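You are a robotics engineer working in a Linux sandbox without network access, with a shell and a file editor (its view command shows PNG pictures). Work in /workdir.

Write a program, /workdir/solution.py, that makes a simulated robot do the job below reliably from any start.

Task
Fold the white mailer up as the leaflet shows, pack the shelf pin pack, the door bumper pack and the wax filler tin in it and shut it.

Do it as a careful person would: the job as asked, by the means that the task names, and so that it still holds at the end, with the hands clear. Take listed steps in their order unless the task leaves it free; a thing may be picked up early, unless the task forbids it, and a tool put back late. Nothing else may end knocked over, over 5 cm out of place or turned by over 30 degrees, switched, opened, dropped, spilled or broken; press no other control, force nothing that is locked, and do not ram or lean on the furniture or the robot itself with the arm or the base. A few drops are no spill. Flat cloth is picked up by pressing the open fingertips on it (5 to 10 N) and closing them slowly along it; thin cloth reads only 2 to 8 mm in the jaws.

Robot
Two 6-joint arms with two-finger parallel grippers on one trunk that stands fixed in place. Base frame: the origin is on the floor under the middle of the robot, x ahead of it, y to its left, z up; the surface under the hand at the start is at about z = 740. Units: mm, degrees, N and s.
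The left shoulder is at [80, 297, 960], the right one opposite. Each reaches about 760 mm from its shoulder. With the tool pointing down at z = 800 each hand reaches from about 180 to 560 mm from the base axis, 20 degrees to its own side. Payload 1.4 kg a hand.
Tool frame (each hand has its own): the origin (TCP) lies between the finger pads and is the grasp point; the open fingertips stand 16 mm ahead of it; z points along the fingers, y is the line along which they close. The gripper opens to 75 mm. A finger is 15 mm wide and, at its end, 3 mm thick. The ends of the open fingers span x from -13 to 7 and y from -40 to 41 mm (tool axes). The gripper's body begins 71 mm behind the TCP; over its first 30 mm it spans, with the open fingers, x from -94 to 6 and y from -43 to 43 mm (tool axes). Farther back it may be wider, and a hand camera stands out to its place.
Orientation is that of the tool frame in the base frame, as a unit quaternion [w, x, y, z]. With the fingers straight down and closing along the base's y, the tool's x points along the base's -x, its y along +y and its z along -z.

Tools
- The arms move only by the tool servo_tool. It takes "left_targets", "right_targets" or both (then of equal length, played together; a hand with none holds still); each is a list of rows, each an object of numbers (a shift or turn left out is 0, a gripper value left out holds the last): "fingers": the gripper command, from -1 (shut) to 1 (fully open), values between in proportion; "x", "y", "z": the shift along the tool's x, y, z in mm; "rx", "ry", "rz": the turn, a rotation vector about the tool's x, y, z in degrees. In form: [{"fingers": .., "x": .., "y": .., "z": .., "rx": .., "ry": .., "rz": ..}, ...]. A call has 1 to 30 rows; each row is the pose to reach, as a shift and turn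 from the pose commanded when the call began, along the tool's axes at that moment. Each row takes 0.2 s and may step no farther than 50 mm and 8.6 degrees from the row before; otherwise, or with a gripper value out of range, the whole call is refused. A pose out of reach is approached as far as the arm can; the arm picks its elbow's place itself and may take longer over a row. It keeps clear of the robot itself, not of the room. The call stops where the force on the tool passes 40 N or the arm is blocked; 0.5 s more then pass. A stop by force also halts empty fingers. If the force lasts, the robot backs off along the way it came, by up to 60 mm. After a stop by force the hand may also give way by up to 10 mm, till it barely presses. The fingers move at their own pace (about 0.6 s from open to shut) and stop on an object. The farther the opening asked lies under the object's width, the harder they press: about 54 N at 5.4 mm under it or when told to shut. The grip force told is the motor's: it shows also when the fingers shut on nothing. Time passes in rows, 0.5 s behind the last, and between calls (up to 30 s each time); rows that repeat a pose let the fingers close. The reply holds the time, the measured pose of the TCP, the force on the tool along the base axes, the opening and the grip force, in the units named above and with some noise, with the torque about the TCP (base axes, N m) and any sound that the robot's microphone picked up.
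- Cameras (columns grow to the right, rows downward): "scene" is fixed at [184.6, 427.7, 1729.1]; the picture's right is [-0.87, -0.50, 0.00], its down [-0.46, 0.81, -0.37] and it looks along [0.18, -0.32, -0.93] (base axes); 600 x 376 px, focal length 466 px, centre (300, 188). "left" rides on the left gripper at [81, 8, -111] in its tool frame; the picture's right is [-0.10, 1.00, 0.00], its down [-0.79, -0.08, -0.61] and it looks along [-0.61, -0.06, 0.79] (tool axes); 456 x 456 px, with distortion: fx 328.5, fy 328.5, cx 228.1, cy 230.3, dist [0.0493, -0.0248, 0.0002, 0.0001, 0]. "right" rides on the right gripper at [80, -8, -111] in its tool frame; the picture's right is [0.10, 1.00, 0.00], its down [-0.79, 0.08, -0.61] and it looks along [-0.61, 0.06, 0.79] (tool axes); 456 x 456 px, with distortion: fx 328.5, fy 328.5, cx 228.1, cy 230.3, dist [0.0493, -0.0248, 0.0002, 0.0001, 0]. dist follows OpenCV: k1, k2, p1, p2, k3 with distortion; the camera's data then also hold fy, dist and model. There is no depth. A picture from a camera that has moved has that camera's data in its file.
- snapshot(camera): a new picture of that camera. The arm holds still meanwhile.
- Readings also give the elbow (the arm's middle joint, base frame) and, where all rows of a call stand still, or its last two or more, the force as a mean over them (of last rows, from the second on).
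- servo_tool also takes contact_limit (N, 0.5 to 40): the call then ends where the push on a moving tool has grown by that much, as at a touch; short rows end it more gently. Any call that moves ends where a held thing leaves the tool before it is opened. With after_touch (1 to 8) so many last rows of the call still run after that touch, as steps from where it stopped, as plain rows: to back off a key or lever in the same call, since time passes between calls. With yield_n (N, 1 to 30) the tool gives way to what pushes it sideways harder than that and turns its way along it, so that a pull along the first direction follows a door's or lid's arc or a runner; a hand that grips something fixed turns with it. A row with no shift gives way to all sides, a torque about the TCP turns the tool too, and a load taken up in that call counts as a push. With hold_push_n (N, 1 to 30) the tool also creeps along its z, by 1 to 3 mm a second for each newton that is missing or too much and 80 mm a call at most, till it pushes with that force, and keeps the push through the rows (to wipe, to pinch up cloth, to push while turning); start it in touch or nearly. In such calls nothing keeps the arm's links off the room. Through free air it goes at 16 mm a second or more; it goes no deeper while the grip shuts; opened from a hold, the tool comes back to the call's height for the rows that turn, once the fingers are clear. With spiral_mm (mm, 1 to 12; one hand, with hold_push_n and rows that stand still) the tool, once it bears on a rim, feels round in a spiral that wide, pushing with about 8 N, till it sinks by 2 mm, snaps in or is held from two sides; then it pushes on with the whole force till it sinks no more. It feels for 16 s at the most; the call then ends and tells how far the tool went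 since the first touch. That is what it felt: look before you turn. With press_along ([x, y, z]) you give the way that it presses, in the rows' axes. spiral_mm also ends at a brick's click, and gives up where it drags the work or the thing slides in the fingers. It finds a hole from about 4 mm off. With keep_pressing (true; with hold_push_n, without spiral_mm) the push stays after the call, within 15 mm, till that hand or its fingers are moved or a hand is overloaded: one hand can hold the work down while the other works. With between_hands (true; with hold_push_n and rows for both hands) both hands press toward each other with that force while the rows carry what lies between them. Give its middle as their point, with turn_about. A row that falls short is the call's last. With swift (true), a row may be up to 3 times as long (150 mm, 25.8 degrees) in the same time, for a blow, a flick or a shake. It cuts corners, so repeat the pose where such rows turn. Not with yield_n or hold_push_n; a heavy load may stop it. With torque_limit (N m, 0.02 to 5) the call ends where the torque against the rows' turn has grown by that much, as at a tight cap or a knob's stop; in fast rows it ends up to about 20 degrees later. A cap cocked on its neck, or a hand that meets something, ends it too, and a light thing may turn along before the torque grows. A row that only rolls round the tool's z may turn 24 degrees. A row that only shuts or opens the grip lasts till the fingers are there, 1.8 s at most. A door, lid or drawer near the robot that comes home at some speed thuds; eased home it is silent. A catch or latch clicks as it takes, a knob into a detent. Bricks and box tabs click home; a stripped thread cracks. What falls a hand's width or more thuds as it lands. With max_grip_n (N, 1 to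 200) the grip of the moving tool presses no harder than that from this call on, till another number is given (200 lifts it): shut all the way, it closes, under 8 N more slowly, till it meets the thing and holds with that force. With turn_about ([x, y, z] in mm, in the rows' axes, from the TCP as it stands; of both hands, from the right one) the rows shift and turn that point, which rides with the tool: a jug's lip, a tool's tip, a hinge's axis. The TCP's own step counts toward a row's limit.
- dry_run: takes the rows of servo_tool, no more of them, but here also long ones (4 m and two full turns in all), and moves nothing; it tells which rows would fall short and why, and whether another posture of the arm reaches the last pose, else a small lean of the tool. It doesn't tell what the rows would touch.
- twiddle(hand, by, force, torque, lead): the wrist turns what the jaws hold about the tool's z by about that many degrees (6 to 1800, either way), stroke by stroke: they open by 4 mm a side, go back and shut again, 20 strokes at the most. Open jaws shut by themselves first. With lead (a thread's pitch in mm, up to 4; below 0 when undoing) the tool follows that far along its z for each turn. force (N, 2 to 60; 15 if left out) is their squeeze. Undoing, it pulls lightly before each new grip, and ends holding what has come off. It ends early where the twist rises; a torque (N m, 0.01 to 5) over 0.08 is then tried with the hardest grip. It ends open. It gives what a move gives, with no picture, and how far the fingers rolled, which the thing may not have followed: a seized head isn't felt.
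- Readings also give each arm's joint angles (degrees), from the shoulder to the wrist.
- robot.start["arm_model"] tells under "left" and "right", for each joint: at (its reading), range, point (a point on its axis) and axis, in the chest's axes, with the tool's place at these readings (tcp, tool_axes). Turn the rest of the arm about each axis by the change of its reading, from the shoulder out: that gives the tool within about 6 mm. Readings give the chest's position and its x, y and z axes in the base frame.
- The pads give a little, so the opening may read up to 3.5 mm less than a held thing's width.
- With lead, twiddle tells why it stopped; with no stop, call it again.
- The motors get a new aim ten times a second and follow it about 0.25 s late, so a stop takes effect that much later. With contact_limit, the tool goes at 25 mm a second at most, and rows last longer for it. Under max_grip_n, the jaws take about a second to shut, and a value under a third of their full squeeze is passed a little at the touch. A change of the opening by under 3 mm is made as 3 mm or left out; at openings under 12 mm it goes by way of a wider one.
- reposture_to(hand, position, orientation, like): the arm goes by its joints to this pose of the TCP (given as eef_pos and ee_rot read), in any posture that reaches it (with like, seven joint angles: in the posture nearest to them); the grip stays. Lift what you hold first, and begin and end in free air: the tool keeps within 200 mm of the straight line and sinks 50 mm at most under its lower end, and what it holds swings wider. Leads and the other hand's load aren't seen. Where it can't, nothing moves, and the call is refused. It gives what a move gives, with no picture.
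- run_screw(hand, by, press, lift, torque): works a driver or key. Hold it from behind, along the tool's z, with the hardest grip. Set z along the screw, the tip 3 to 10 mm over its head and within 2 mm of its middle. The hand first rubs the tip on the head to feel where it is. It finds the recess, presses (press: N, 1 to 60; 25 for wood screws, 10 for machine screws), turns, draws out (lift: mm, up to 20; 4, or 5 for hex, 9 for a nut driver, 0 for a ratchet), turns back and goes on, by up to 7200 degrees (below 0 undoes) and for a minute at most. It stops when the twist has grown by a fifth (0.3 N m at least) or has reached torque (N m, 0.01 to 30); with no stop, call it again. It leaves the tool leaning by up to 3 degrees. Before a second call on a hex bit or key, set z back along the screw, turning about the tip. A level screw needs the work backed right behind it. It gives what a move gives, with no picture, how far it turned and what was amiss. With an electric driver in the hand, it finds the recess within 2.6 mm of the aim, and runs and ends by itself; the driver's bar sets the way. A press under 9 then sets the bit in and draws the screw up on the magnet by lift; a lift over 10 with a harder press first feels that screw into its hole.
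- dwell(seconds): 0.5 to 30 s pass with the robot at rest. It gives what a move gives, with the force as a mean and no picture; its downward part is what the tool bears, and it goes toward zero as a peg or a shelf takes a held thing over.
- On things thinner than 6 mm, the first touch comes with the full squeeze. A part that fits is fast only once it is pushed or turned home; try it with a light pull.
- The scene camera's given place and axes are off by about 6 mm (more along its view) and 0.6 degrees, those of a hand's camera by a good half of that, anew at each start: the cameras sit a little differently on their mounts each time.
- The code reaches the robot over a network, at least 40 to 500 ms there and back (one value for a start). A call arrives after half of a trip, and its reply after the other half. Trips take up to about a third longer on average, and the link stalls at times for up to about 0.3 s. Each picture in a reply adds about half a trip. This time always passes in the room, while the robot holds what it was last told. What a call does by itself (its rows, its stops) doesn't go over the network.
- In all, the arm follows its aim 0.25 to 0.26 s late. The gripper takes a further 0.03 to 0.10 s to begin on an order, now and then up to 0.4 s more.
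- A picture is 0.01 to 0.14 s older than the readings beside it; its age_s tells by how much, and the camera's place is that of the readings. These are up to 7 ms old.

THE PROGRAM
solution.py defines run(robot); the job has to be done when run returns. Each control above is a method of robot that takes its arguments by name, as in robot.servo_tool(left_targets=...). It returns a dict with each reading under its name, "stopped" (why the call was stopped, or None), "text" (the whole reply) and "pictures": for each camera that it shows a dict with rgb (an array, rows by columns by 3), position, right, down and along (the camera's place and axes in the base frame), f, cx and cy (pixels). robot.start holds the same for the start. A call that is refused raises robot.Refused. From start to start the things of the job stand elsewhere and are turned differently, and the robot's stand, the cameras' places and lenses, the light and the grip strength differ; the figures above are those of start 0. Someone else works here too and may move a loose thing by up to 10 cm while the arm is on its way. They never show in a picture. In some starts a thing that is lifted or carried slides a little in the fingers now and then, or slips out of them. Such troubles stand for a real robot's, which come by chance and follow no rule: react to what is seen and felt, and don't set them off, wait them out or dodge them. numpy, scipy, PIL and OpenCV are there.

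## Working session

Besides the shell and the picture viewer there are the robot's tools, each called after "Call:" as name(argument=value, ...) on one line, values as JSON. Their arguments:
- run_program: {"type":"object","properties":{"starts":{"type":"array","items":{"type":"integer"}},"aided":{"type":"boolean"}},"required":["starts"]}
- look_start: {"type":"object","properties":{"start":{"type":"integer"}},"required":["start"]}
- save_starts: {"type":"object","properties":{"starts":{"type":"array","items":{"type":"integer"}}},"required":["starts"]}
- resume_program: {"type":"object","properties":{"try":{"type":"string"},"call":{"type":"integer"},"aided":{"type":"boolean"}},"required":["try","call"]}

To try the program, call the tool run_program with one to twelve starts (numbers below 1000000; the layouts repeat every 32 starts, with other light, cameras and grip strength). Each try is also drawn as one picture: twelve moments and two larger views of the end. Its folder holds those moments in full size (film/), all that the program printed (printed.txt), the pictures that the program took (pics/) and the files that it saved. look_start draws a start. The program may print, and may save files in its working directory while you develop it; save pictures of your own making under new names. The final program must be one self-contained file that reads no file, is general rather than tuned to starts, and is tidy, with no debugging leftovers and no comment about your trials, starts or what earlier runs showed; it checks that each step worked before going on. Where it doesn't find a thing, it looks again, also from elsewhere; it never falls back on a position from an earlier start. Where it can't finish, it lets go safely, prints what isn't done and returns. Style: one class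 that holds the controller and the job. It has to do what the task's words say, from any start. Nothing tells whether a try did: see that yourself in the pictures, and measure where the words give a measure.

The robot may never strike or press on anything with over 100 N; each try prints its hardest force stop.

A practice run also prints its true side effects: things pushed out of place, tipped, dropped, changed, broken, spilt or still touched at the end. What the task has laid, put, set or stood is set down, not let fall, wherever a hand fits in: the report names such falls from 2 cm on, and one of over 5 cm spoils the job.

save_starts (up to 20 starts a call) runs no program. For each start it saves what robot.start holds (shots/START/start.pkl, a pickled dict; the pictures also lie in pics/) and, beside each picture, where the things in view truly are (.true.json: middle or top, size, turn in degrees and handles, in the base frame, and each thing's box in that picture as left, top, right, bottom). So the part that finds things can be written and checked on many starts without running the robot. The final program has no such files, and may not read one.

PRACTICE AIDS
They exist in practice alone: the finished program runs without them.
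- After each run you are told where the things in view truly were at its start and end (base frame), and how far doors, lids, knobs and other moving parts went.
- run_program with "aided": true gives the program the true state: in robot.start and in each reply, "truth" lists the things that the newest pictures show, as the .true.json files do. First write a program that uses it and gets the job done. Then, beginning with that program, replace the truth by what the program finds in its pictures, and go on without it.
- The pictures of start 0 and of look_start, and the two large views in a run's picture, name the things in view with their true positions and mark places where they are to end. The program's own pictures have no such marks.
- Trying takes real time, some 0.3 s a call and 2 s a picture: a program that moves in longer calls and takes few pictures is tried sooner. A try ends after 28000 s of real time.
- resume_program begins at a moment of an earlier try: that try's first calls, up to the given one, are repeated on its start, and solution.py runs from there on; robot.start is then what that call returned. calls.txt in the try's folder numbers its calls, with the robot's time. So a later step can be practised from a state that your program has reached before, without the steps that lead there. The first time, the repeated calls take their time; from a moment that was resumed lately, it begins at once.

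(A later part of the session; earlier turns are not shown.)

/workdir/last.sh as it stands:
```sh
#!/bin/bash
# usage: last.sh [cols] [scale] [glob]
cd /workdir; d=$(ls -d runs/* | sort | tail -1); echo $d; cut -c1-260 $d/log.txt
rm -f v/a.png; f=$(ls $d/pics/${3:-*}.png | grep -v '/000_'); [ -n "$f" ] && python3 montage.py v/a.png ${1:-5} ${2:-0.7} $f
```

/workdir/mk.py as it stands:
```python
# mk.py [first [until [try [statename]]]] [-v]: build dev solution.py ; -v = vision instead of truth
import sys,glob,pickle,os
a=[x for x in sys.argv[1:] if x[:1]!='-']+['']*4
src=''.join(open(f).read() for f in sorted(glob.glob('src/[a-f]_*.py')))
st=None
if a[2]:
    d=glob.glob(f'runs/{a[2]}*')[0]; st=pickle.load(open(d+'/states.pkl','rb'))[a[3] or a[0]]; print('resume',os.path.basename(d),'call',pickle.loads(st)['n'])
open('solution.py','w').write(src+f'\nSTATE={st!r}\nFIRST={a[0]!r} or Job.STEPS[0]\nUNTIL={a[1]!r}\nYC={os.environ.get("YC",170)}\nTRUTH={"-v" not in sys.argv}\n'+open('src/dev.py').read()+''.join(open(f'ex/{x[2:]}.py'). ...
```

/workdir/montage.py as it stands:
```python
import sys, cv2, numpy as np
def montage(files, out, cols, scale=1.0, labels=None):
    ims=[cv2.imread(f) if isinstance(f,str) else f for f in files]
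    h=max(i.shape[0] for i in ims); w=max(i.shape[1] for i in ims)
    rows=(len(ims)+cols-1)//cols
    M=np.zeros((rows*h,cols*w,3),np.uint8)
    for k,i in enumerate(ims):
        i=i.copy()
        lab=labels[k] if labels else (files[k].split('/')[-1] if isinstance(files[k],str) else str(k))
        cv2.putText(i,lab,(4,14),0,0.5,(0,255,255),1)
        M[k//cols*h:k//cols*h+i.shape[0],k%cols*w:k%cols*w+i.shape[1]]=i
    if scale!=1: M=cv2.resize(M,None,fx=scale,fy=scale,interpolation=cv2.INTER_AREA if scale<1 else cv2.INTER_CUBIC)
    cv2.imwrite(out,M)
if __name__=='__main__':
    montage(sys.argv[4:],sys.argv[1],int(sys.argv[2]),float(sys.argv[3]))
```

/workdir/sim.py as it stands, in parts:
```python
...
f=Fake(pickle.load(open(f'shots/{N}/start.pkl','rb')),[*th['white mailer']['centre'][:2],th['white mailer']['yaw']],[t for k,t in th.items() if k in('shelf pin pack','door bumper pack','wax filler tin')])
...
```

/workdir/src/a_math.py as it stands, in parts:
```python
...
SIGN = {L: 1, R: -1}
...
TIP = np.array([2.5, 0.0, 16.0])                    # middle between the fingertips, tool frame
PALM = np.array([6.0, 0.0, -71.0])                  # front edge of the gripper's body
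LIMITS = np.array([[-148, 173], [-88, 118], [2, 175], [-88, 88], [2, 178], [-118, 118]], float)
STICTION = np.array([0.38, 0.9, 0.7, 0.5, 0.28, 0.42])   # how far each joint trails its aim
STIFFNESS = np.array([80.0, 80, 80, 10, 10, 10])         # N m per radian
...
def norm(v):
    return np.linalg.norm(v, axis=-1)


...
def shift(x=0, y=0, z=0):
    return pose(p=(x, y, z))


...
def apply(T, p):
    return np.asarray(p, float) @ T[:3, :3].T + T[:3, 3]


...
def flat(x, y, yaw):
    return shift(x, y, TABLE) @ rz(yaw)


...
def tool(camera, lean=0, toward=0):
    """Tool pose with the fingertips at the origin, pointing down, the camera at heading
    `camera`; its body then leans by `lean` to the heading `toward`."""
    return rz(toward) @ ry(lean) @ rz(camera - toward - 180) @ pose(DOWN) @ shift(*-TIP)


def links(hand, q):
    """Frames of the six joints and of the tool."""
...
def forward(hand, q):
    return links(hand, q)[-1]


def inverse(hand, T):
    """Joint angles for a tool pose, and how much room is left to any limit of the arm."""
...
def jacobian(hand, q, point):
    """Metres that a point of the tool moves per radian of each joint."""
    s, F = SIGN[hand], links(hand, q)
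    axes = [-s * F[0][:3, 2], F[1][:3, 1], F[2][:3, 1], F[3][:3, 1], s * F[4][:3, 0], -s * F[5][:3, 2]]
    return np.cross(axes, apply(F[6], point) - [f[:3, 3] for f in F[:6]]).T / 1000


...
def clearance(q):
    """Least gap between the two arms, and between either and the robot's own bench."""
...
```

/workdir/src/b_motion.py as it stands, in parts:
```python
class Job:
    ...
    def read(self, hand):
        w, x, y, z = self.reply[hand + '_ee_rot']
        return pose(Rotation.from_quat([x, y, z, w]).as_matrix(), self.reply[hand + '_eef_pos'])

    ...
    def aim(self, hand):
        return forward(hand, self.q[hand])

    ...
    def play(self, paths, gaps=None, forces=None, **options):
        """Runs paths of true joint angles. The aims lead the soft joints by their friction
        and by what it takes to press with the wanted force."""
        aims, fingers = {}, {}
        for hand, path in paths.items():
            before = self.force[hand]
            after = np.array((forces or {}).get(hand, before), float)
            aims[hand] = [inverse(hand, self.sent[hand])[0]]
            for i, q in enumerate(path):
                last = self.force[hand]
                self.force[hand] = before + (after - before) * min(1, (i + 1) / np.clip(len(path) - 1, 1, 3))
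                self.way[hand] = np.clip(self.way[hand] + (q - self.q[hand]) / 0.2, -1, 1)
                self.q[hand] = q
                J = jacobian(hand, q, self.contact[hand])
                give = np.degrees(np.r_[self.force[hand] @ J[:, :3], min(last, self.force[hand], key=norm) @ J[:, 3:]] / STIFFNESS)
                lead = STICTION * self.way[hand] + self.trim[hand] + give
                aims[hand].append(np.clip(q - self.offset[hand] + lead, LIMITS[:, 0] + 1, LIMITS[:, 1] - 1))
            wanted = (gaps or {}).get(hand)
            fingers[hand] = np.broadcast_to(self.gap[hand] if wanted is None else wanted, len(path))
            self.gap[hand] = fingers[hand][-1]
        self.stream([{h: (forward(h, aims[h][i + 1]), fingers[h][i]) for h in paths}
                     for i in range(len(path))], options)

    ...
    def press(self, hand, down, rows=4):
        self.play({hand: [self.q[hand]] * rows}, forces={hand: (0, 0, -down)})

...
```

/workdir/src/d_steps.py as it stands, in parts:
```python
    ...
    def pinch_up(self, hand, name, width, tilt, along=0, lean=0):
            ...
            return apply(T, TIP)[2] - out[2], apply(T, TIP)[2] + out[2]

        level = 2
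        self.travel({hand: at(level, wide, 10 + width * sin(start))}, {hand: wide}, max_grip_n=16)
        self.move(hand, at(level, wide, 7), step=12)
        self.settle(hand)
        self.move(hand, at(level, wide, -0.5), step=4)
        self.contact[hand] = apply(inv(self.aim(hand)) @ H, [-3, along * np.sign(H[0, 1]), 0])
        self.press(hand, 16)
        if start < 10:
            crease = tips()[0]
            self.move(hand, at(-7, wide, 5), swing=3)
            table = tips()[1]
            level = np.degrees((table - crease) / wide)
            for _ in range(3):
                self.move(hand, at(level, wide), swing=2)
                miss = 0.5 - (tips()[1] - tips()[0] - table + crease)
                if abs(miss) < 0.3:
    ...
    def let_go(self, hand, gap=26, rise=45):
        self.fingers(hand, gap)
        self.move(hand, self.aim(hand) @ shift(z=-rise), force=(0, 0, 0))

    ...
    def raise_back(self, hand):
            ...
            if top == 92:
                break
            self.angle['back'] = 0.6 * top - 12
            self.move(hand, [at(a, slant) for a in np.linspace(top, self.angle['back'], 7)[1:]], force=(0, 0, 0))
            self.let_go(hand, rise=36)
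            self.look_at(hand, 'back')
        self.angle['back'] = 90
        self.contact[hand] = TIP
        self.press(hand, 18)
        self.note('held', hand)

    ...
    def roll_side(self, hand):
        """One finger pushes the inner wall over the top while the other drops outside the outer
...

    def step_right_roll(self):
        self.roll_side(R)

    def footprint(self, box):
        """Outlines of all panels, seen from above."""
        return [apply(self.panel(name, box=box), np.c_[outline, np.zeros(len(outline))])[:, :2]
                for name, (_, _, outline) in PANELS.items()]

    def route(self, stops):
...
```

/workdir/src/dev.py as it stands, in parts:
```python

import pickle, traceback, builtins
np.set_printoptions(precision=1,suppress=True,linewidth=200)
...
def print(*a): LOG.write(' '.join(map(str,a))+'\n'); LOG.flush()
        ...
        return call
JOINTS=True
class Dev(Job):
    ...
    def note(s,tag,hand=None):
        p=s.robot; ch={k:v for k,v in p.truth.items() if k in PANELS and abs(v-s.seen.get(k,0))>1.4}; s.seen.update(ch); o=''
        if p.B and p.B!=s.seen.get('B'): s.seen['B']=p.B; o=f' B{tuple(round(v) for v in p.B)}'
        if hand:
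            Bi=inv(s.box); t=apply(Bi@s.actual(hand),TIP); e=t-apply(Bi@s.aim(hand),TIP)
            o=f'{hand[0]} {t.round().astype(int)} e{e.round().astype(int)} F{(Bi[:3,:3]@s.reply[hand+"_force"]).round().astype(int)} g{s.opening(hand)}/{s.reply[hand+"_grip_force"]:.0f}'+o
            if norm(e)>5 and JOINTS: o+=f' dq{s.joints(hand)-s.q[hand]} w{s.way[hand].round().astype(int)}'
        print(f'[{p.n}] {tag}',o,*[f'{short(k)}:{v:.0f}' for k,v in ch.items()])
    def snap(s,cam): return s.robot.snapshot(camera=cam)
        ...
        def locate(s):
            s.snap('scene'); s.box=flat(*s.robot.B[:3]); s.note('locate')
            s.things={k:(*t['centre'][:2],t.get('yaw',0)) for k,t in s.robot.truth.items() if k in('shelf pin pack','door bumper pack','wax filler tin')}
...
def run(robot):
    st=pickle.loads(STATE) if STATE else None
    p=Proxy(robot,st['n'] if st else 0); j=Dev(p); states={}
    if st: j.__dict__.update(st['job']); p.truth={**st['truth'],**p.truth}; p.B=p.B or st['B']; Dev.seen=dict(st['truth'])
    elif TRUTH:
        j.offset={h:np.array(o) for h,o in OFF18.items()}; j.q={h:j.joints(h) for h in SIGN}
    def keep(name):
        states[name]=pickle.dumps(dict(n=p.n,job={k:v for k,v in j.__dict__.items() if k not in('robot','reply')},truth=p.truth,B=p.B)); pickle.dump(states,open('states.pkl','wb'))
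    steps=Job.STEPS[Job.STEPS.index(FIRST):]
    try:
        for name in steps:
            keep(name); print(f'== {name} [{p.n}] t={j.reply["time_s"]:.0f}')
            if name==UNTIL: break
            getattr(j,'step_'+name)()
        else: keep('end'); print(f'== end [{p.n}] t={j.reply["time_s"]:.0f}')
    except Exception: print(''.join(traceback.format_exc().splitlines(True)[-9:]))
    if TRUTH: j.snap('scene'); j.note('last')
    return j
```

```bash
cd /workdir && ./last.sh 4 0.7 | sed 's/ dq\[.*\] w\[[^]]*\]//'
```

```text
runs/032_start18
== carry [67] t=145
== front_ears [70] t=153
[71] locate  B(387, 168, -91, 0) front:80
[75] look front (model 88)  B(387, 169, -91, 0)
[76] look right front ear (model -15) 
[78] above l [124 -86  79] e[ 1 -4 -3] F[-1 -1  1] g36.3/0
[79] down l [123 -75  34] e[-1 -2 -4] F[-1  0  2] g36.3/0
[80] gripped l [123 -70  34] e[ 0  3 -4] F[0 1 0] g2.2/33 B(386, 169, -91, 1) front:78
[81] over l [ 62 -51  42] e[3 3 1] F[ 3  1 -3] g2.2/33 B(386, 169, -91, 2) rfe:152 ri:3 rt:2 ro:-7
[85] look front (model 79)  B(386, 169, -91, 0) front:80 rfe:80 ri:0 rt:0 ro:-0
[86] look left front ear (model -15) 
[87] above l [-125  -87   78] e[-1 -6 -4] F[ 1 -1  1] g36.3/0
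[88] down l [-121  -79   35] e[ 2 -6 -2] F[1 1 1] g36.3/0
[89] gripped l [-122  -76   35] e[ 2 -2 -3] F[0 1 0] g2.2/28 B(386, 169, -90, 0)
[90] over l [-55 -53  41] e[ 4  0 -1] F[ 2  1 -2] g2.2/28 B(386, 169, -90, 1) lfe:155 ro:-3
== crease_sides [93] t=205
[96] locate  B(385, 165, -91, 0) lfe:82 ro:-0
[109] pinched [2.9 2.7] l [202  34   3] e[8 1 2] F[ 2  2 14] g59.6/9 B(385, 164, -91, 0) ri:2
[110] tilted l [185  32  28] e[ 4 -1  1] F[ 4 -1 18] g59.6/8 B(385, 165, -91, 0) ri:54
[113] look right inner (model 24)  B(385, 168, -91, 0) ri:24
[114] locate 
[125] pinched [0.7 0.1] l [-198   28    0] e[-4 -5 -1] F[ 0  0 14] g60.7/8 B(385, 169, -91, 0) li:2
[126] tilted l [-182   29   27] e[-1 -4  0] F[-2 -3 17] g60.7/7 li:54
[129] look left inner (model 24)  li:23
== back_ears [129] t=279
[130] locate 
[142] pinched [1.9 1.6] l [122  95   2] e[7 0 1] F[ 2 -1 15] g52.9/8 B(385, 168, -91, 0) rbe:3
[143] tilted l [109  94  21] e[ 3 -2 -1] F[ 2  1 17] g52.9/8 B(385, 169, -92, 0) rbe:50
[146] look right back ear (model 21)  B(384, 172, -91, 0) rbe:21
[155] pinched [1.8 4.7] l [116  92   3] e[ 3 -3  0] F[ 2  0 16] g60.7/8 B(384, 171, -91, 0)
[156] tilted l [97 91 27] e[-3 -4 -4] F[ 0  0 17] g47.7/8 B(384, 173, -91, 0) rbe:88
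[159] look right back ear (model 45)  B(384, 175, -91, 0) rbe:43
[161] at 63 22 l [101  95  25] e[-1 -1  0] F[ 2  1 -1] g38.9/0 B(384, 176, -91, 0)
[162] gripped l [95 94 24] e[-7 -2  0] F[-1  0 -2] g2.2/33 B(385, 183, -91, 0) rbe:61
[163] over l [66 91 10] e[ 0 -2 -2] F[ 1 -1  4] g2.2/32 B(386, 185, -92, 0) rbe:156
[164] back l [92 93 26] e[ 2 -1 -1] F[-3 -4  0] g2.2/33 B(387, 183, -92, 0) rbe:90
[167] locate  rbe:82
[180] pinched [0.1 0.4] l [-118   97    0] e[-3  1 -1] F[-1  0 16] g53.6/10 B(387, 184, -92, 0) lbe:2
[181] tilted l [-107   98   22] e[-1  2  0] F[-2 -1 17] g50.7/14 lbe:49
[184] look left back ear (model 21)  B(385, 183, -92, 0) lbe:21
[193] pinched [0.2 2.8] l [-115   94    1] e[-2 -1 -1] F[-1  0 18] g57.7/9 B(386, 184, -92, 0)
[194] tilted l [-97  97  26] e[ 2  1 -3] F[-2 -2 16] g50.0/8 lbe:86
[197] look left back ear (model 45)  B(384, 182, -91, 0) lbe:42
[199] at 44 16 l [-109   94   17] e[-1 -2 -2] F[-1  0  2] g41.8/0
[200] gripped l [-106   93   19] e[ 3 -3 -1] F[-2  0  2] g2.2/33 B(383, 182, -91, 0)
[201] over l [-63  94  14] e[4 1 2] F[-4 -2  2] g2.2/34 B(384, 178, -91, 0) lbe:154
[202] back l [-93  94  27] e[-3  1  1] F[1 2 0] g2.2/33 B(383, 182, -91, 0) lbe:90
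== back [204] t=433
[205] locate  lbe:82
[207] at 0.0 82 l [-93  92  27] e[-2  0  0] F[0 0 1] g30.3/0
[208] gripped l [-92  91  27] e[-2  0 -1] F[0 0 2] g2.2/53 B(383, 186, -92, 0) lbe:90
[209] raised l [-90  48  37] e[ 1 -4 -3] F[ 0 -1  8] g2.2/53 B(379, 185, -91, 0) back:61
[213] look back (model 25)  B(380, 185, -91, 0) back:24 lbe:82
[215] at 24.4 54 l [-90  81  40] e[-2  0  2] F[1 4 0] g30.0/0
[216] gripped l [-90  82  39] e[-2  0  2] F[1 1 0] g2.2/53 B(380, 186, -91, 0) lbe:90
[217] raised l [-87  36  32] e[ 1 -2  1] F[-1 -3 10] g2.2/53 B(381, 186, -91, 0) back:90
[221] look back (model 42)  back:38 lbe:82
[223] at 37.8 44 l [-89  70  39] e[-2 -1 -1] F[0 0 0] g30.0/0
[224] gripped l [-89  69  38] e[-2 -2 -3] F[1 0 2] g2.2/53 lbe:90
[225] raised l [-86  31  27] e[ 1 -6 -4] F[ 0 -3 10] g2.2/53 B(377, 184, -90, 0) back:91
    ~~~~~~~~~^^^^^^^^^^^^^^^^^^^^^^^^^^^^^^^^^^^^^^^^^^^^^^^^^^^^^^^^^^^^^
  File "solution.py", line 265, in play
    self.stream([{h: (forward(h, aims[h][i + 1]), fingers[h][i]) for h in paths}
    ~~~~~~~~~~~^^^^^^^^^^^^^^^^^^^^^^^^^^^^^^^^^^^^^^^^^^^^^^^^^^^^^^^^^^^^^^^^^
                 for i in range(len(path))], options)
                 ^^^^^^^^^^^^^^^^^^^^^^^^^^^^^^^^^^^^
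  File "solution.py", line 294, in stream
    raise Trouble(stopped or f'{short[0]}: {self.reply[short[0]]}')
<run_path>.Trouble: left hand out of reach, approached as far as the arm can: row 4 (row 4: the arm would meet the robot's body; short by 4.0 mm and 1.0 degrees)

[227] last 
```

```bash
cd /workdir
cat > /tmp/t.py <<'EOF'
import numpy as np,pickle,sys
np.set_printoptions(precision=0,suppress=True)
G={}; exec(''.join(open(f'src/{n}.py').read() for n in('a_math','b_motion','d_steps')),G); globals().update(G)
off={L:np.array([-0.88,-0.27,0.64,-0.7,-1.24,5.44]),R:np.array([-0.34,0.2,-0.03,-0.53,-1.49,-3.37])}
def cmd(h,T,F,pt):
    q=inverse(h,T)[0]; q2=q-off[h]+np.degrees(np.array([0,0,-F])@jacobian(h,q,pt)/STIFFNESS); C=forward(h,q2)
    print(F,'q',q2,'tip',apply(C,TIP),'cam',apply(C,[81,8*SIGN[h],-111]),'j5',links(h,q2)[4][:3,3],'j4',links(h,q2)[3][:3,3],'elbow',links(h,q2)[2][:3,3])
B=flat(380,186,-91)
T=B@shift(-90,35,31)@tool(-90,46,-90)
for F in(0,12,18): cmd(L,T,F,TIP)
T=B@shift(89.5,36,14)@tool(-90,45,-90)
for F in(0,20,30,38): cmd(R,T,F,PALM)
T=B@shift(-89.5,36,14)@tool(-90,45,-90)
for F in(0,20,30,38): cmd(L,T,F,PALM)
EOF
python3 /tmp/t.py; cat t10.py | head -40
```

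```text
0 q [  6.  18. 151. -34.  94.  -3.] tip [418. 278. 771.] cam [273. 295. 804.] j5 [320. 273. 931.] j4 [267. 278. 983.] elbow [ 161.  290. 1211.]
12 q [  6.  21. 153. -24.  94.  -3.] tip [348. 284. 725.] cam [218. 301. 796.] j5 [296. 275. 906.] j4 [259. 279. 970.] elbow [ 173.  288. 1207.]
18 q [  6.  22. 154. -19.  94.  -3.] tip [310. 288. 709.] cam [190. 304. 798.] j5 [282. 277. 895.] j4 [255. 280. 964.] elbow [ 179.  288. 1204.]
0 q [ 57.  52.  85.  15. 128.  52.] tip [414.  96. 757.] cam [268.  97. 788.] j5 [316.  99. 917.] j4 [297.  70. 983.] elbow [ 184. -107. 1121.]
20 q [ 57.  59.  89.  21. 126.  52.] tip [366.  35. 676.] cam [228.  43. 735.] j5 [299.  72. 848.] j4 [291.  60. 921.] elbow [ 193.  -93. 1096.]
30 q [ 57.  62.  91.  24. 124.  52.] tip [338.   0. 645.] cam [207.  15. 715.] j5 [288.  56. 817.] j4 [286.  53. 891.] elbow [ 197.  -86. 1082.]
38 q [ 57.  65.  92.  26. 123.  52.] tip [316. -29. 624.] cam [190.  -8. 703.] j5 [279.  41. 795.] j4 [281.  45. 869.] elbow [ 200.  -82. 1071.]
0 q [  6.  23. 150. -37.  94.  -3.] tip [419. 278. 754.] cam [275. 295. 790.] j5 [324. 272. 916.] j4 [272. 278. 968.] elbow [ 181.  287. 1204.]
20 q [  6.  27. 152. -28.  94.  -3.] tip [344. 285. 705.] cam [215. 301. 780.] j5 [297. 275. 887.] j4 [261. 279. 952.] elbow [ 198.  286. 1196.]
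30 q [  6.  29. 154. -23.  94.  -3.] tip [303. 289. 689.] cam [186. 304. 781.] j5 [282. 277. 875.] j4 [256. 279. 945.] elbow [ 206.  285. 1192.]
38 q [  6.  30. 155. -19.  94.  -3.] tip [269. 292. 680.] cam [164. 306. 784.] j5 [269. 278. 867.] j4 [251. 280. 939.] elbow [ 212.  284. 1188.]
from lib import *
from scipy.optimize import least_squares, differential_evolution
hit,free=pickle.load(open('hit.pkl','rb'))
def pts(T):
    F=fk('left',ik('left',T)[0],True)
    return np.array([ap(T,[0,0,0]),ap(T,[81,8,-111]),ap(T,[-44,0,-60]),ap(T,[-44,0,-110]),F[4][:3,3],F[3][:3,3],ap(F[2],[245,0,60])*.5+.5*F[2][:3,3],F[1][:3,3]*0+F[2][:3,3]])
H=np.array([pts(T) for T in hit]); Fr=np.array([pts(T) for T in free])
def d(P,v):
    X,Z=v[:2]; r=np.array(v[2:10]); a=P[...,0]-X; b=P[...,2]-Z
    return np.where((a<0)&(b<0),np.maximum(a,b),np.hypot(np.maximum(a,0),np.maximum(b,0)))-r
f=lambda v: np.r_[d(H,v).min(1),np.minimum(d(Fr,v).min(1),0)]
r=differential_evolution(lambda v:np.minimum(abs(f(v)),25).sum(),[(100,190),(700,860)]+[(10,130)]*8,seed=0,maxiter=400,tol=1e-4)
print(r.x); e=f(r.x); print(np.percentile(e[:len(H)],[2,10,25,50,75,90,98]),np.sort(e[len(H):])[:5])
D=d(H,r.x); k=D.argmin(1); print(np.bincount(k))
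for i in np.argsort(-abs(e[:len(H)]))[:14]: print(round(e[i]),k[i],H[i,[0,1,4,5]].round().astype(int).tolist())
```

```bash
cd /workdir && python3 - <<'EOF'
s=open('src/b_motion.py').read()
s=s.replace("""                lead = STICTION * self.way[hand] + self.trim[hand] + give
                aims[hand].append(np.clip(q - self.offset[hand] + lead, LIMITS[:, 0] + 1, LIMITS[:, 1] - 1))
""","""                aim = q - self.offset[hand] + STICTION * self.way[hand] + self.trim[hand] + give
                for _ in range(20):                       # the robot takes no aim that lies in its bench
                    if not norm(give) or clearance({hand: aim}) > 4:
                        break
                    aim[3:] -= give[3:] / 20
                aims[hand].append(np.clip(aim, LIMITS[:, 0] + 1, LIMITS[:, 1] - 1))
""")
open('src/b_motion.py','w').write(s)
s=open('src/d_steps.py').read()
s=s.replace("""        self.press(hand, 18)
        self.note('held', hand)""","""        self.press(hand, 16)
        self.note('held', hand)""")
s=s.replace("""    def step_right_roll(self):
        self.roll_side(R)
""","""    def step_right_roll(self):
        self.snap(R)
        self.locate()
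        self.roll_side(R)
        self.snap(R)
        self.let_go(R, 24)
        self.snap(R)
""")
open('src/d_steps.py','w').write(s)
s=open('src/dev.py').read()
s=s.replace("JOINTS=True","JOINTS=False").replace("''.join(traceback.format_exc().splitlines(True)[-9:])","'  File '+' < '.join(f'{f.name}:{f.lineno}' for f in traceback.extract_tb(sys.exc_info()[2])[::-1])+'\\n'+repr(sys.exc_info()[1])").replace("import pickle, traceback","import sys, pickle, traceback")
open('src/dev.py','w').write(s)
EOF
python3 mk.py back '' 032 && python3 sim.py 18 | tail -4
```

```text
resume 032_start18 call 204
back         clear 76; room 7; table 19; panel 0 (raise_back:546 l front cam);
right_lift   clear 49; room 7; table 11;
right_roll   clear 45; room 35; table 25; panel 1 (roll_side:596 r right inner body);
ok calls 51 time 84
```

Call:
resume_program(try="032_start18", call=204, aided=true)

```text
start 18: the program ran to its end; ended at 527 s after 47 calls; force stops 0; side effects: wj mailer left back ear is still touched; wj mailer right side is still touched; wj mailer right inner is still touched; picture: runs/033_start18/film.png
truly, at the start (base frame, mm): white mailer middle [444.0, 116.0, 741.0], turned -90.0 degrees; shelf pin pack middle [561.0, -162.0, 749.0], turned 156.0 degrees; white mailer inside top [448.0, 116.0, 743.0], turned -90.0 degrees; door bumper pack middle [611.0, -77.0, 748.0], turned -87.0 degrees; wax filler tin middle [370.0, -177.0, 749.0], turned -148.0 degrees; white mailer front wall middle [351.0, 116.0, 741.0], turned to 0.0 degrees (shut 90.0, open 0.0); white mailer left front ear middle [352.0, 234.0, 741.0], turned to -0.0 degrees (shut 90.0, open 0.0); white mailer right front ear middle [351.0, -1.0, 741.0], turned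 to -0.0 degrees (shut 90.0, open 0.0); white mailer right inner wall middle [443.0, -81.0, 741.0], turned to 0.0 degrees (shut 90.0, open 0.0); white mailer right wall top middle [443.0, -46.0, 741.0], turned to 0.0 degrees (shut 90.0, open 0.0); white mailer right outer wall middle [444.0, -10.0, 741.0], turned to 0.0 degrees (shut 90.0, open 0.0); white mailer left outer wall middle [445.0, 242.0, 741.0], turned to 0.0 degrees (shut 90.0, open 0.0); white mailer left wall top middle [445.0, 278.0, 741.0], turned to 0.0 degrees (shut 90.0, open 0.0); black liner middle [500.0, -235.0, 747.0], turned 0.0 degrees; white mailer left inner wall middle [446.0, 313.0, 741.0], turned to 0.0 degrees (shut 90.0, open 0.0); white mailer back wall middle [539.0, 115.0, 741.0], turned to -0.0 degrees (shut 90.0, open 0.0)
truly, at the end (base frame, mm): white mailer middle [381.0, 186.0, 742.0], turned -90.0 degrees; shelf pin pack middle [561.0, -162.0, 749.0], turned 156.0 degrees; white mailer inside top [385.0, 186.0, 744.0], turned -90.0 degrees; door bumper pack middle [611.0, -77.0, 748.0], turned -87.0 degrees; wax filler tin middle [370.0, -177.0, 749.0], turned -148.0 degrees; white mailer left back ear middle [414.0, 277.0, 774.0], turned to 89.1 degrees (shut 90.0, open 0.0); white mailer right wall top middle [381.0, 95.0, 810.0], turned to 43.7 degrees (shut 90.0, open 0.0); white mailer right inner wall middle [381.0, 108.0, 782.0], turned to 117.3 degrees (shut 90.0, open 0.0); white mailer right outer wall middle [381.0, 93.0, 775.0], turned to 89.7 degrees (shut 90.0, open 0.0); white mailer left outer wall middle [380.0, 312.0, 743.0], turned to 0.7 degrees (shut 90.0, open 0.0); white mailer right front ear middle [341.0, 96.0, 777.0], turned to 89.5 degrees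 (shut 90.0, open 0.0); white mailer right lid wing middle [440.0, 80.0, 869.0], turned to 0.7 degrees (shut 90.0, open 0.0); white mailer left wall top middle [380.0, 348.0, 743.0], turned to -0.4 degrees (shut 90.0, open 0.0); white mailer left lid wing middle [439.0, 293.0, 869.0], turned to 1.2 degrees (shut 90.0, open 0.0); white mailer back wall middle [442.0, 187.0, 776.0], turned to 90.3 degrees (shut 90.0, open 0.0); white mailer left inner wall middle [379.0, 381.0, 756.0], turned to 23.3 degrees (shut 90.0, open 0.0)
truly, parts that move: white mailer front wall turns from 90 (shut) to 0 (open) degrees: 0 at the start, 0 to 87.9 on the way, 76.8 at the end; white mailer left front ear turns from 90 (shut) to 0 (open) degrees: -0 at the start, -8.4 to 154.8 on the way, 81.3 at the end; white mailer right front ear turns from 90 (shut) to 0 (open) degrees: -0 at the start, -9.7 to 152.5 on the way, 89.5 at the end; white mailer right inner wall turns from 90 (shut) to 0 (open) degrees: 0 at the start, 0 to 119.9 on the way, 117.3 at the end; white mailer right wall top turns from 90 (shut) to 0 (open) degrees: 0 at the start, -0.4 to 43.7 on the way, 43.7 at the end; white mailer right outer wall turns from 90 (shut) to 0 (open) degrees: 0 at the start, -7 to 90.4 on the way, 89.7 at the end; white mailer left outer wall turns from 90 (shut) to 0 (open) degrees: 0 at the start, -0.1 to 1.8 on the way, 0.7 at the end; white mailer left wall top turns from 90 (shut) to 0 (open) degrees: 0 at the start, -0.4 to 0.6 on the way, -0.4 at the end
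```

```bash
cd /workdir && ./last.sh 4 0.7 | tail -n +12
```

```text
[223] at 37.6 44 l [-90  71  39] e[-2 -1 -1] F[1 0 1] g30.0/0
[224] gripped l [-90  70  36] e[-2 -2 -4] F[0 1 2] g2.2/53 B(380, 186, -91, 0) lbe:90
[225] raised l [-87  31  27] e[ 1 -7 -4] F[ 0 -2  9] g2.2/53 B(374, 185, -90, 0) back:91
[226] held l [-87  26  22] e[  1 -11  -8] F[-1 -6 22] g2.2/53
== right_lift [226] t=479
[227] locate 
[229] (100, 24) r [196   0  16] e[-1  0 -2] F[ 1 -1  2] g28.1/0
[230] gripped r [195   1  16] e[-2  1 -1] F[ 1 -1  1] g2.2/33
[231] lifted r [104  -1 107] e[11 -1 -1] F[ 6 -3 -1] g2.2/33 B(373, 184, -91, 1) rfe:85 rt:3 ro:74 rbe:88
== right_roll [234] t=498
[236] locate  B(374, 184, -91, 0) front:77 rfe:80 ro:34 rbe:85
[238] (60, 88, 52, 58, 4, 28) r [171   4  68] e[0 0 1] F[ 2  0 -2] g58.1/0 ri:25 ro:48 rbe:87
[239] (25, 103, 50, 58, 8, 32) r [139   8  81] e[ 2  0 -1] F[ 2  0 -2] g58.1/0 rfe:82 ri:30 ro:65
[240] (-5, 102, 48, 58, 10, 36) r [109  10  79] e[ 1  0 -3] F[ 3 -1  1] g58.1/0 rfe:87 ri:31 rt:4 ro:82 rbe:89
[241] (-30, 90, 45, 58, 12, 40) r [83 13 71] e[-1  1  0] F[ 2 -1  1] g58.1/0 rfe:91 ri:48 rt:12 ro:90
[242] (-45, 68, 22, 54, 16, 42) r [68 22 69] e[-5  6  9] F[ 5 -3  4] g55.1/1 B(375, 184, -91, 0) ri:69 rt:15
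[243] (-44, 50, 8, 50, 24, 45) r [69 28 56] e[-5  4  8] F[ 2 -1  2] g49.6/1 ri:94
[244] (-34, 36, 2, 38, 30, 45) r [75 31 47] e[-4  1 10] F[ 5 -1  3] g37.4/2 ri:117 rt:14
[245] (-22, 28, 0, 26, 34, 45) r [80 35 45] e[-5  1 16] F[ 7 -5  8] g30.3/28 B(376, 184, -90, 0) ri:120 rt:17
[246] (-9, 24, 0, 10.5, 36, 45) r [81 37 46] e[-8  1 21] F[-1 -3  9] g27.8/28 B(377, 183, -90, 0) ri:118 rt:23 lbe:88
[248] 12 r [84 37 41] e[-5  1 27] F[ 6 -9 25] g24.1/28 B(377, 183, -89, 0) rt:29
[249] 20 r [88 36 33] e[-2  0 19] F[ 5 -8 29] g21.5/25 rt:36
  [250] !! stopped in row 4 (right hand): the arm was blocked; the commanded pose is now the measured one 
  File stream:298 < play:269 < press:336 < roll_side:601 < step_right_roll:670 < run:806
Trouble('stopped in row 4 (right hand): the arm was blocked; the commanded pose is now the measured one')
[251] last  B(381, 186, -90, 1) rt:43
```

```bash
cd /workdir && cut -c1-230 runs/023_start18/log.txt | tail -22; cut -c1-200 runs/024_start18/log.txt | tail -5; grep -A14 'rest l' runs/019_start18/log.txt | tail -14 | cut -c1-170
```

```text
[[ -0.   -1.   -0.  -88.8]
 [ -0.7   0.    0.7  21.9]
 [ -0.7   0.   -0.7  27.7]
 [  0.    0.    0.    1. ]]
[144] p8 l tip [-88.1  29.4  12.9] e [ 0.7 -1.4 -1.3] F [-0. -0.  7.] g 10.7 1.5 low:90.4 liw:119.3 lwt:58.9 lfe:90.0 fw:82.4 rfe:-25.1 [463.0, 108.0, 741.0] -92.0 0
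   jerr [-0.15, 1.99, 1.21, 3.33, -0.34, -0.15] F [-0.4, 0.1, 7.4] M [-0.05, 0.42, -0.01] q [17.6, 33.7, 124.3, -18.7, 101.9, 5.7]
[145] p16 l tip [-88.6  28.1  11.6] e [ 0.3 -2.7 -2.6] F [ 1. -1. 13.] g 10.4 0.4 liw:117.6 lwt:61.0
   jerr [-0.1, 4.02, 2.48, 6.5, -0.57, -0.27] F [-0.6, -0.5, 13.3] M [0.02, 0.57, 0.04] q [17.6, 33.7, 124.3, -18.5, 101.8, 5.9]
[146] p22 l tip [-89.3  26.7   9.7] e [-0.5 -4.1 -4.5] F [ 0.  0. 19.] g 10.4 0.5 liw:113.9 lwt:64.9 [463.0, 108.0, 742.0] -92.0 0
   jerr [0.04, 5.43, 3.23, 9.23, -0.54, -0.24] F [0.1, -0.1, 19.2] M [0.09, 0.83, 0.16] q [17.5, 33.9, 124.5, -18.6, 101.6, 5.8]
[147] p28 l tip [-90.4  21.9   4.1] e [ -1.6  -8.9 -10.1] F [ 2. -1. 25.] g 10.4 0.0 liw:109.6 lwt:69.6
   jerr [0.01, 6.5, 3.9, 11.6, -0.74, -0.15] F [-1.5, -1.6, 25.0] M [0.17, 0.92, 0.26] q [17.5, 34.4, 124.8, -18.4, 101.6, 5.8]
!! 148 {'heard': 'click, click'}
[148] p33 l tip [-89.9  20.5   1.3] e [ -1.  -10.4 -12.9] F [ 1.  2. 27.] g 10.4 0.0 liw:99.5 lwt:80.2 fw:83.5 [462.0, 108.0, 742.0] -92.0 0
   jerr [-0.27, 7.4, 4.53, 14.12, -1.4, -0.63] F [1.9, -0.9, 26.8] M [0.03, 1.23, 0.13] q [17.8, 34.8, 125.0, -18.8, 102.1, 6.3]
[153] o30 l tip [-88.9  29.3  19.4] e [-0.  -1.6 -2.8] F [-0.  1. -2.] g 30.3 0.0 liw:89.8 lwt:89.5 fw:86.9 [462.0, 109.0, 741.0] -92.0 0
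left hand would fall short: row 5 (row 5: the arm would meet the robot's body; short by 85.0 mm and 0.0 degrees; no clear posture reaches the last pose from here; it does with the tool turned by [21.0
left hand would fall short: row 5 (row 5: the arm would meet the robot's body; short by 126.0 mm and 0.0 degrees; no clear posture reaches the last pose from here)
left hand would fall short: row 5 (row 5: the arm would meet the robot's body; short by 171.0 mm and 0.0 degrees; no clear posture reaches the last pose from here)
[116] 95 l tip [-76.6  -5.6 106.1] e [-6.9 -1.6 -1.2] F [-5. -4. -0.] g 2.2 33.0 liw:21.9 lwt:5.7 lfe:89.3 low:88.9
[120] rest l tip [-167.7   -1.   140.6] e [-0.3  3.   3.6] F [ 0.  0. -1.] g 50.0 0.1 liw:18.4 lwt:3.4 low:43.9 lfe:81.2
[123] (62, 88, 52, 58) l tip [-172.3   -6.3   66. ] e [ 0.7 -2.3 -0.6] F [-1.  3. -1.] g 57.7 0.1 liw:21.2 lwt:4.0 low:47.9
[124] (25, 104, 50, 58) l tip [-136.2   -5.5   82.5] e [ 0.6 -1.5 -0.8] F [-2.  1. -2.] g 57.7 0.2 liw:25.9 lwt:6.0 low:66.8 lfe:83.4
[125] (-5, 104, 48, 58) l tip [-108.7   -4.9   83.2] e [-1.1 -0.9 -0.8] F [-1.  3. -1.] g 57.7 0.1 lwt:7.1 liw:28.4 low:81.2 lfe:87.3
[126] (-30, 93, 45, 58) l tip [-85.1  -5.1  75.9] e [-1.4 -1.1  1.9] F [-2.  3. -0.] g 57.7 0.0 lwt:11.4 liw:38.2 low:90.6 lfe:91.2
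[128] (-45, 70, 22, 52) l tip [-72.9  -2.1  66.9] e [-0.6  1.9  5.1] F [-2. -1. -0.] g 51.8 0.1 lwt:21.1 liw:61.5 low:93.5 lfe:108.7
[129] (-42, 50, 8, 44) l tip [-70.1   0.9  52.7] e [2.8 4.9 4.3] F [-1. -4.  2.] g 45.9 0.0 liw:90.3 low:92.5 lfe:102.6
[131] (-32, 36, 2, 34) l tip [-77.1   0.8  42.4] e [1.1 4.8 5.5] F [-2. -2.  2.] g 33.3 0.7 liw:117.8 lwt:18.9 low:90.1 lfe:90.1
[132] (-20, 27, 0, 22) l tip [-82.1   0.9  40. ] e [ 2.1  4.9 11.5] F [-0.  0.  6.] g 22.6 16.5 lwt:25.7 liw:125.7 fw:79.3
[133] (-9, 24, 0, 8) l tip [-87.9   1.6  39.3] e [ 0.3  5.6 13.8] F [-0. -3.  9.] g 15.2 24.8 lwt:39.3 liw:124.8 fw:80.2
[135] shut l tip [-90.5   1.2  36.6] e [-2.3  5.2 11.1] F [-0. -2.  8.] g 8.5 30.4 lwt:54.9 liw:123.6 fw:81.3
[137] rest l tip [-89.4  -1.  114.1] e [0.3 3.  2.6] F [ 1.  3. -1.] g 33.3 0.0 liw:73.1 lwt:26.4 lfe:81.3 low:52.3
[138] end {'B': ([462.0, 108.0, 741.0], -91.0, 0), 'liw': 73.1, 'lwt': 26.4, 'row': 0.6, 'lfe': 81.2, 'rbe': 1.3, 'fw': 81.5, 'low': 52.3, 'rfe': -25.1}
```

```bash
cd /workdir; ls
```

```text
__pycache__
b.sh
chk.py
ctl.py
dry.pkl
ex
hit.pkl
k.pkl
kin.py
last.sh
lay.py
lib.py
log.py
log.txt
mk.py
mk.sh
montage.py
pics
runs
shots
sim.py
solution.py
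src
st.py
start0
t1.py
t10.py
t2.py
t3.py
t4.py
t5.py
t6.py
t7.py
t8.py
t9.py
tail.py
v
vis0.py
```

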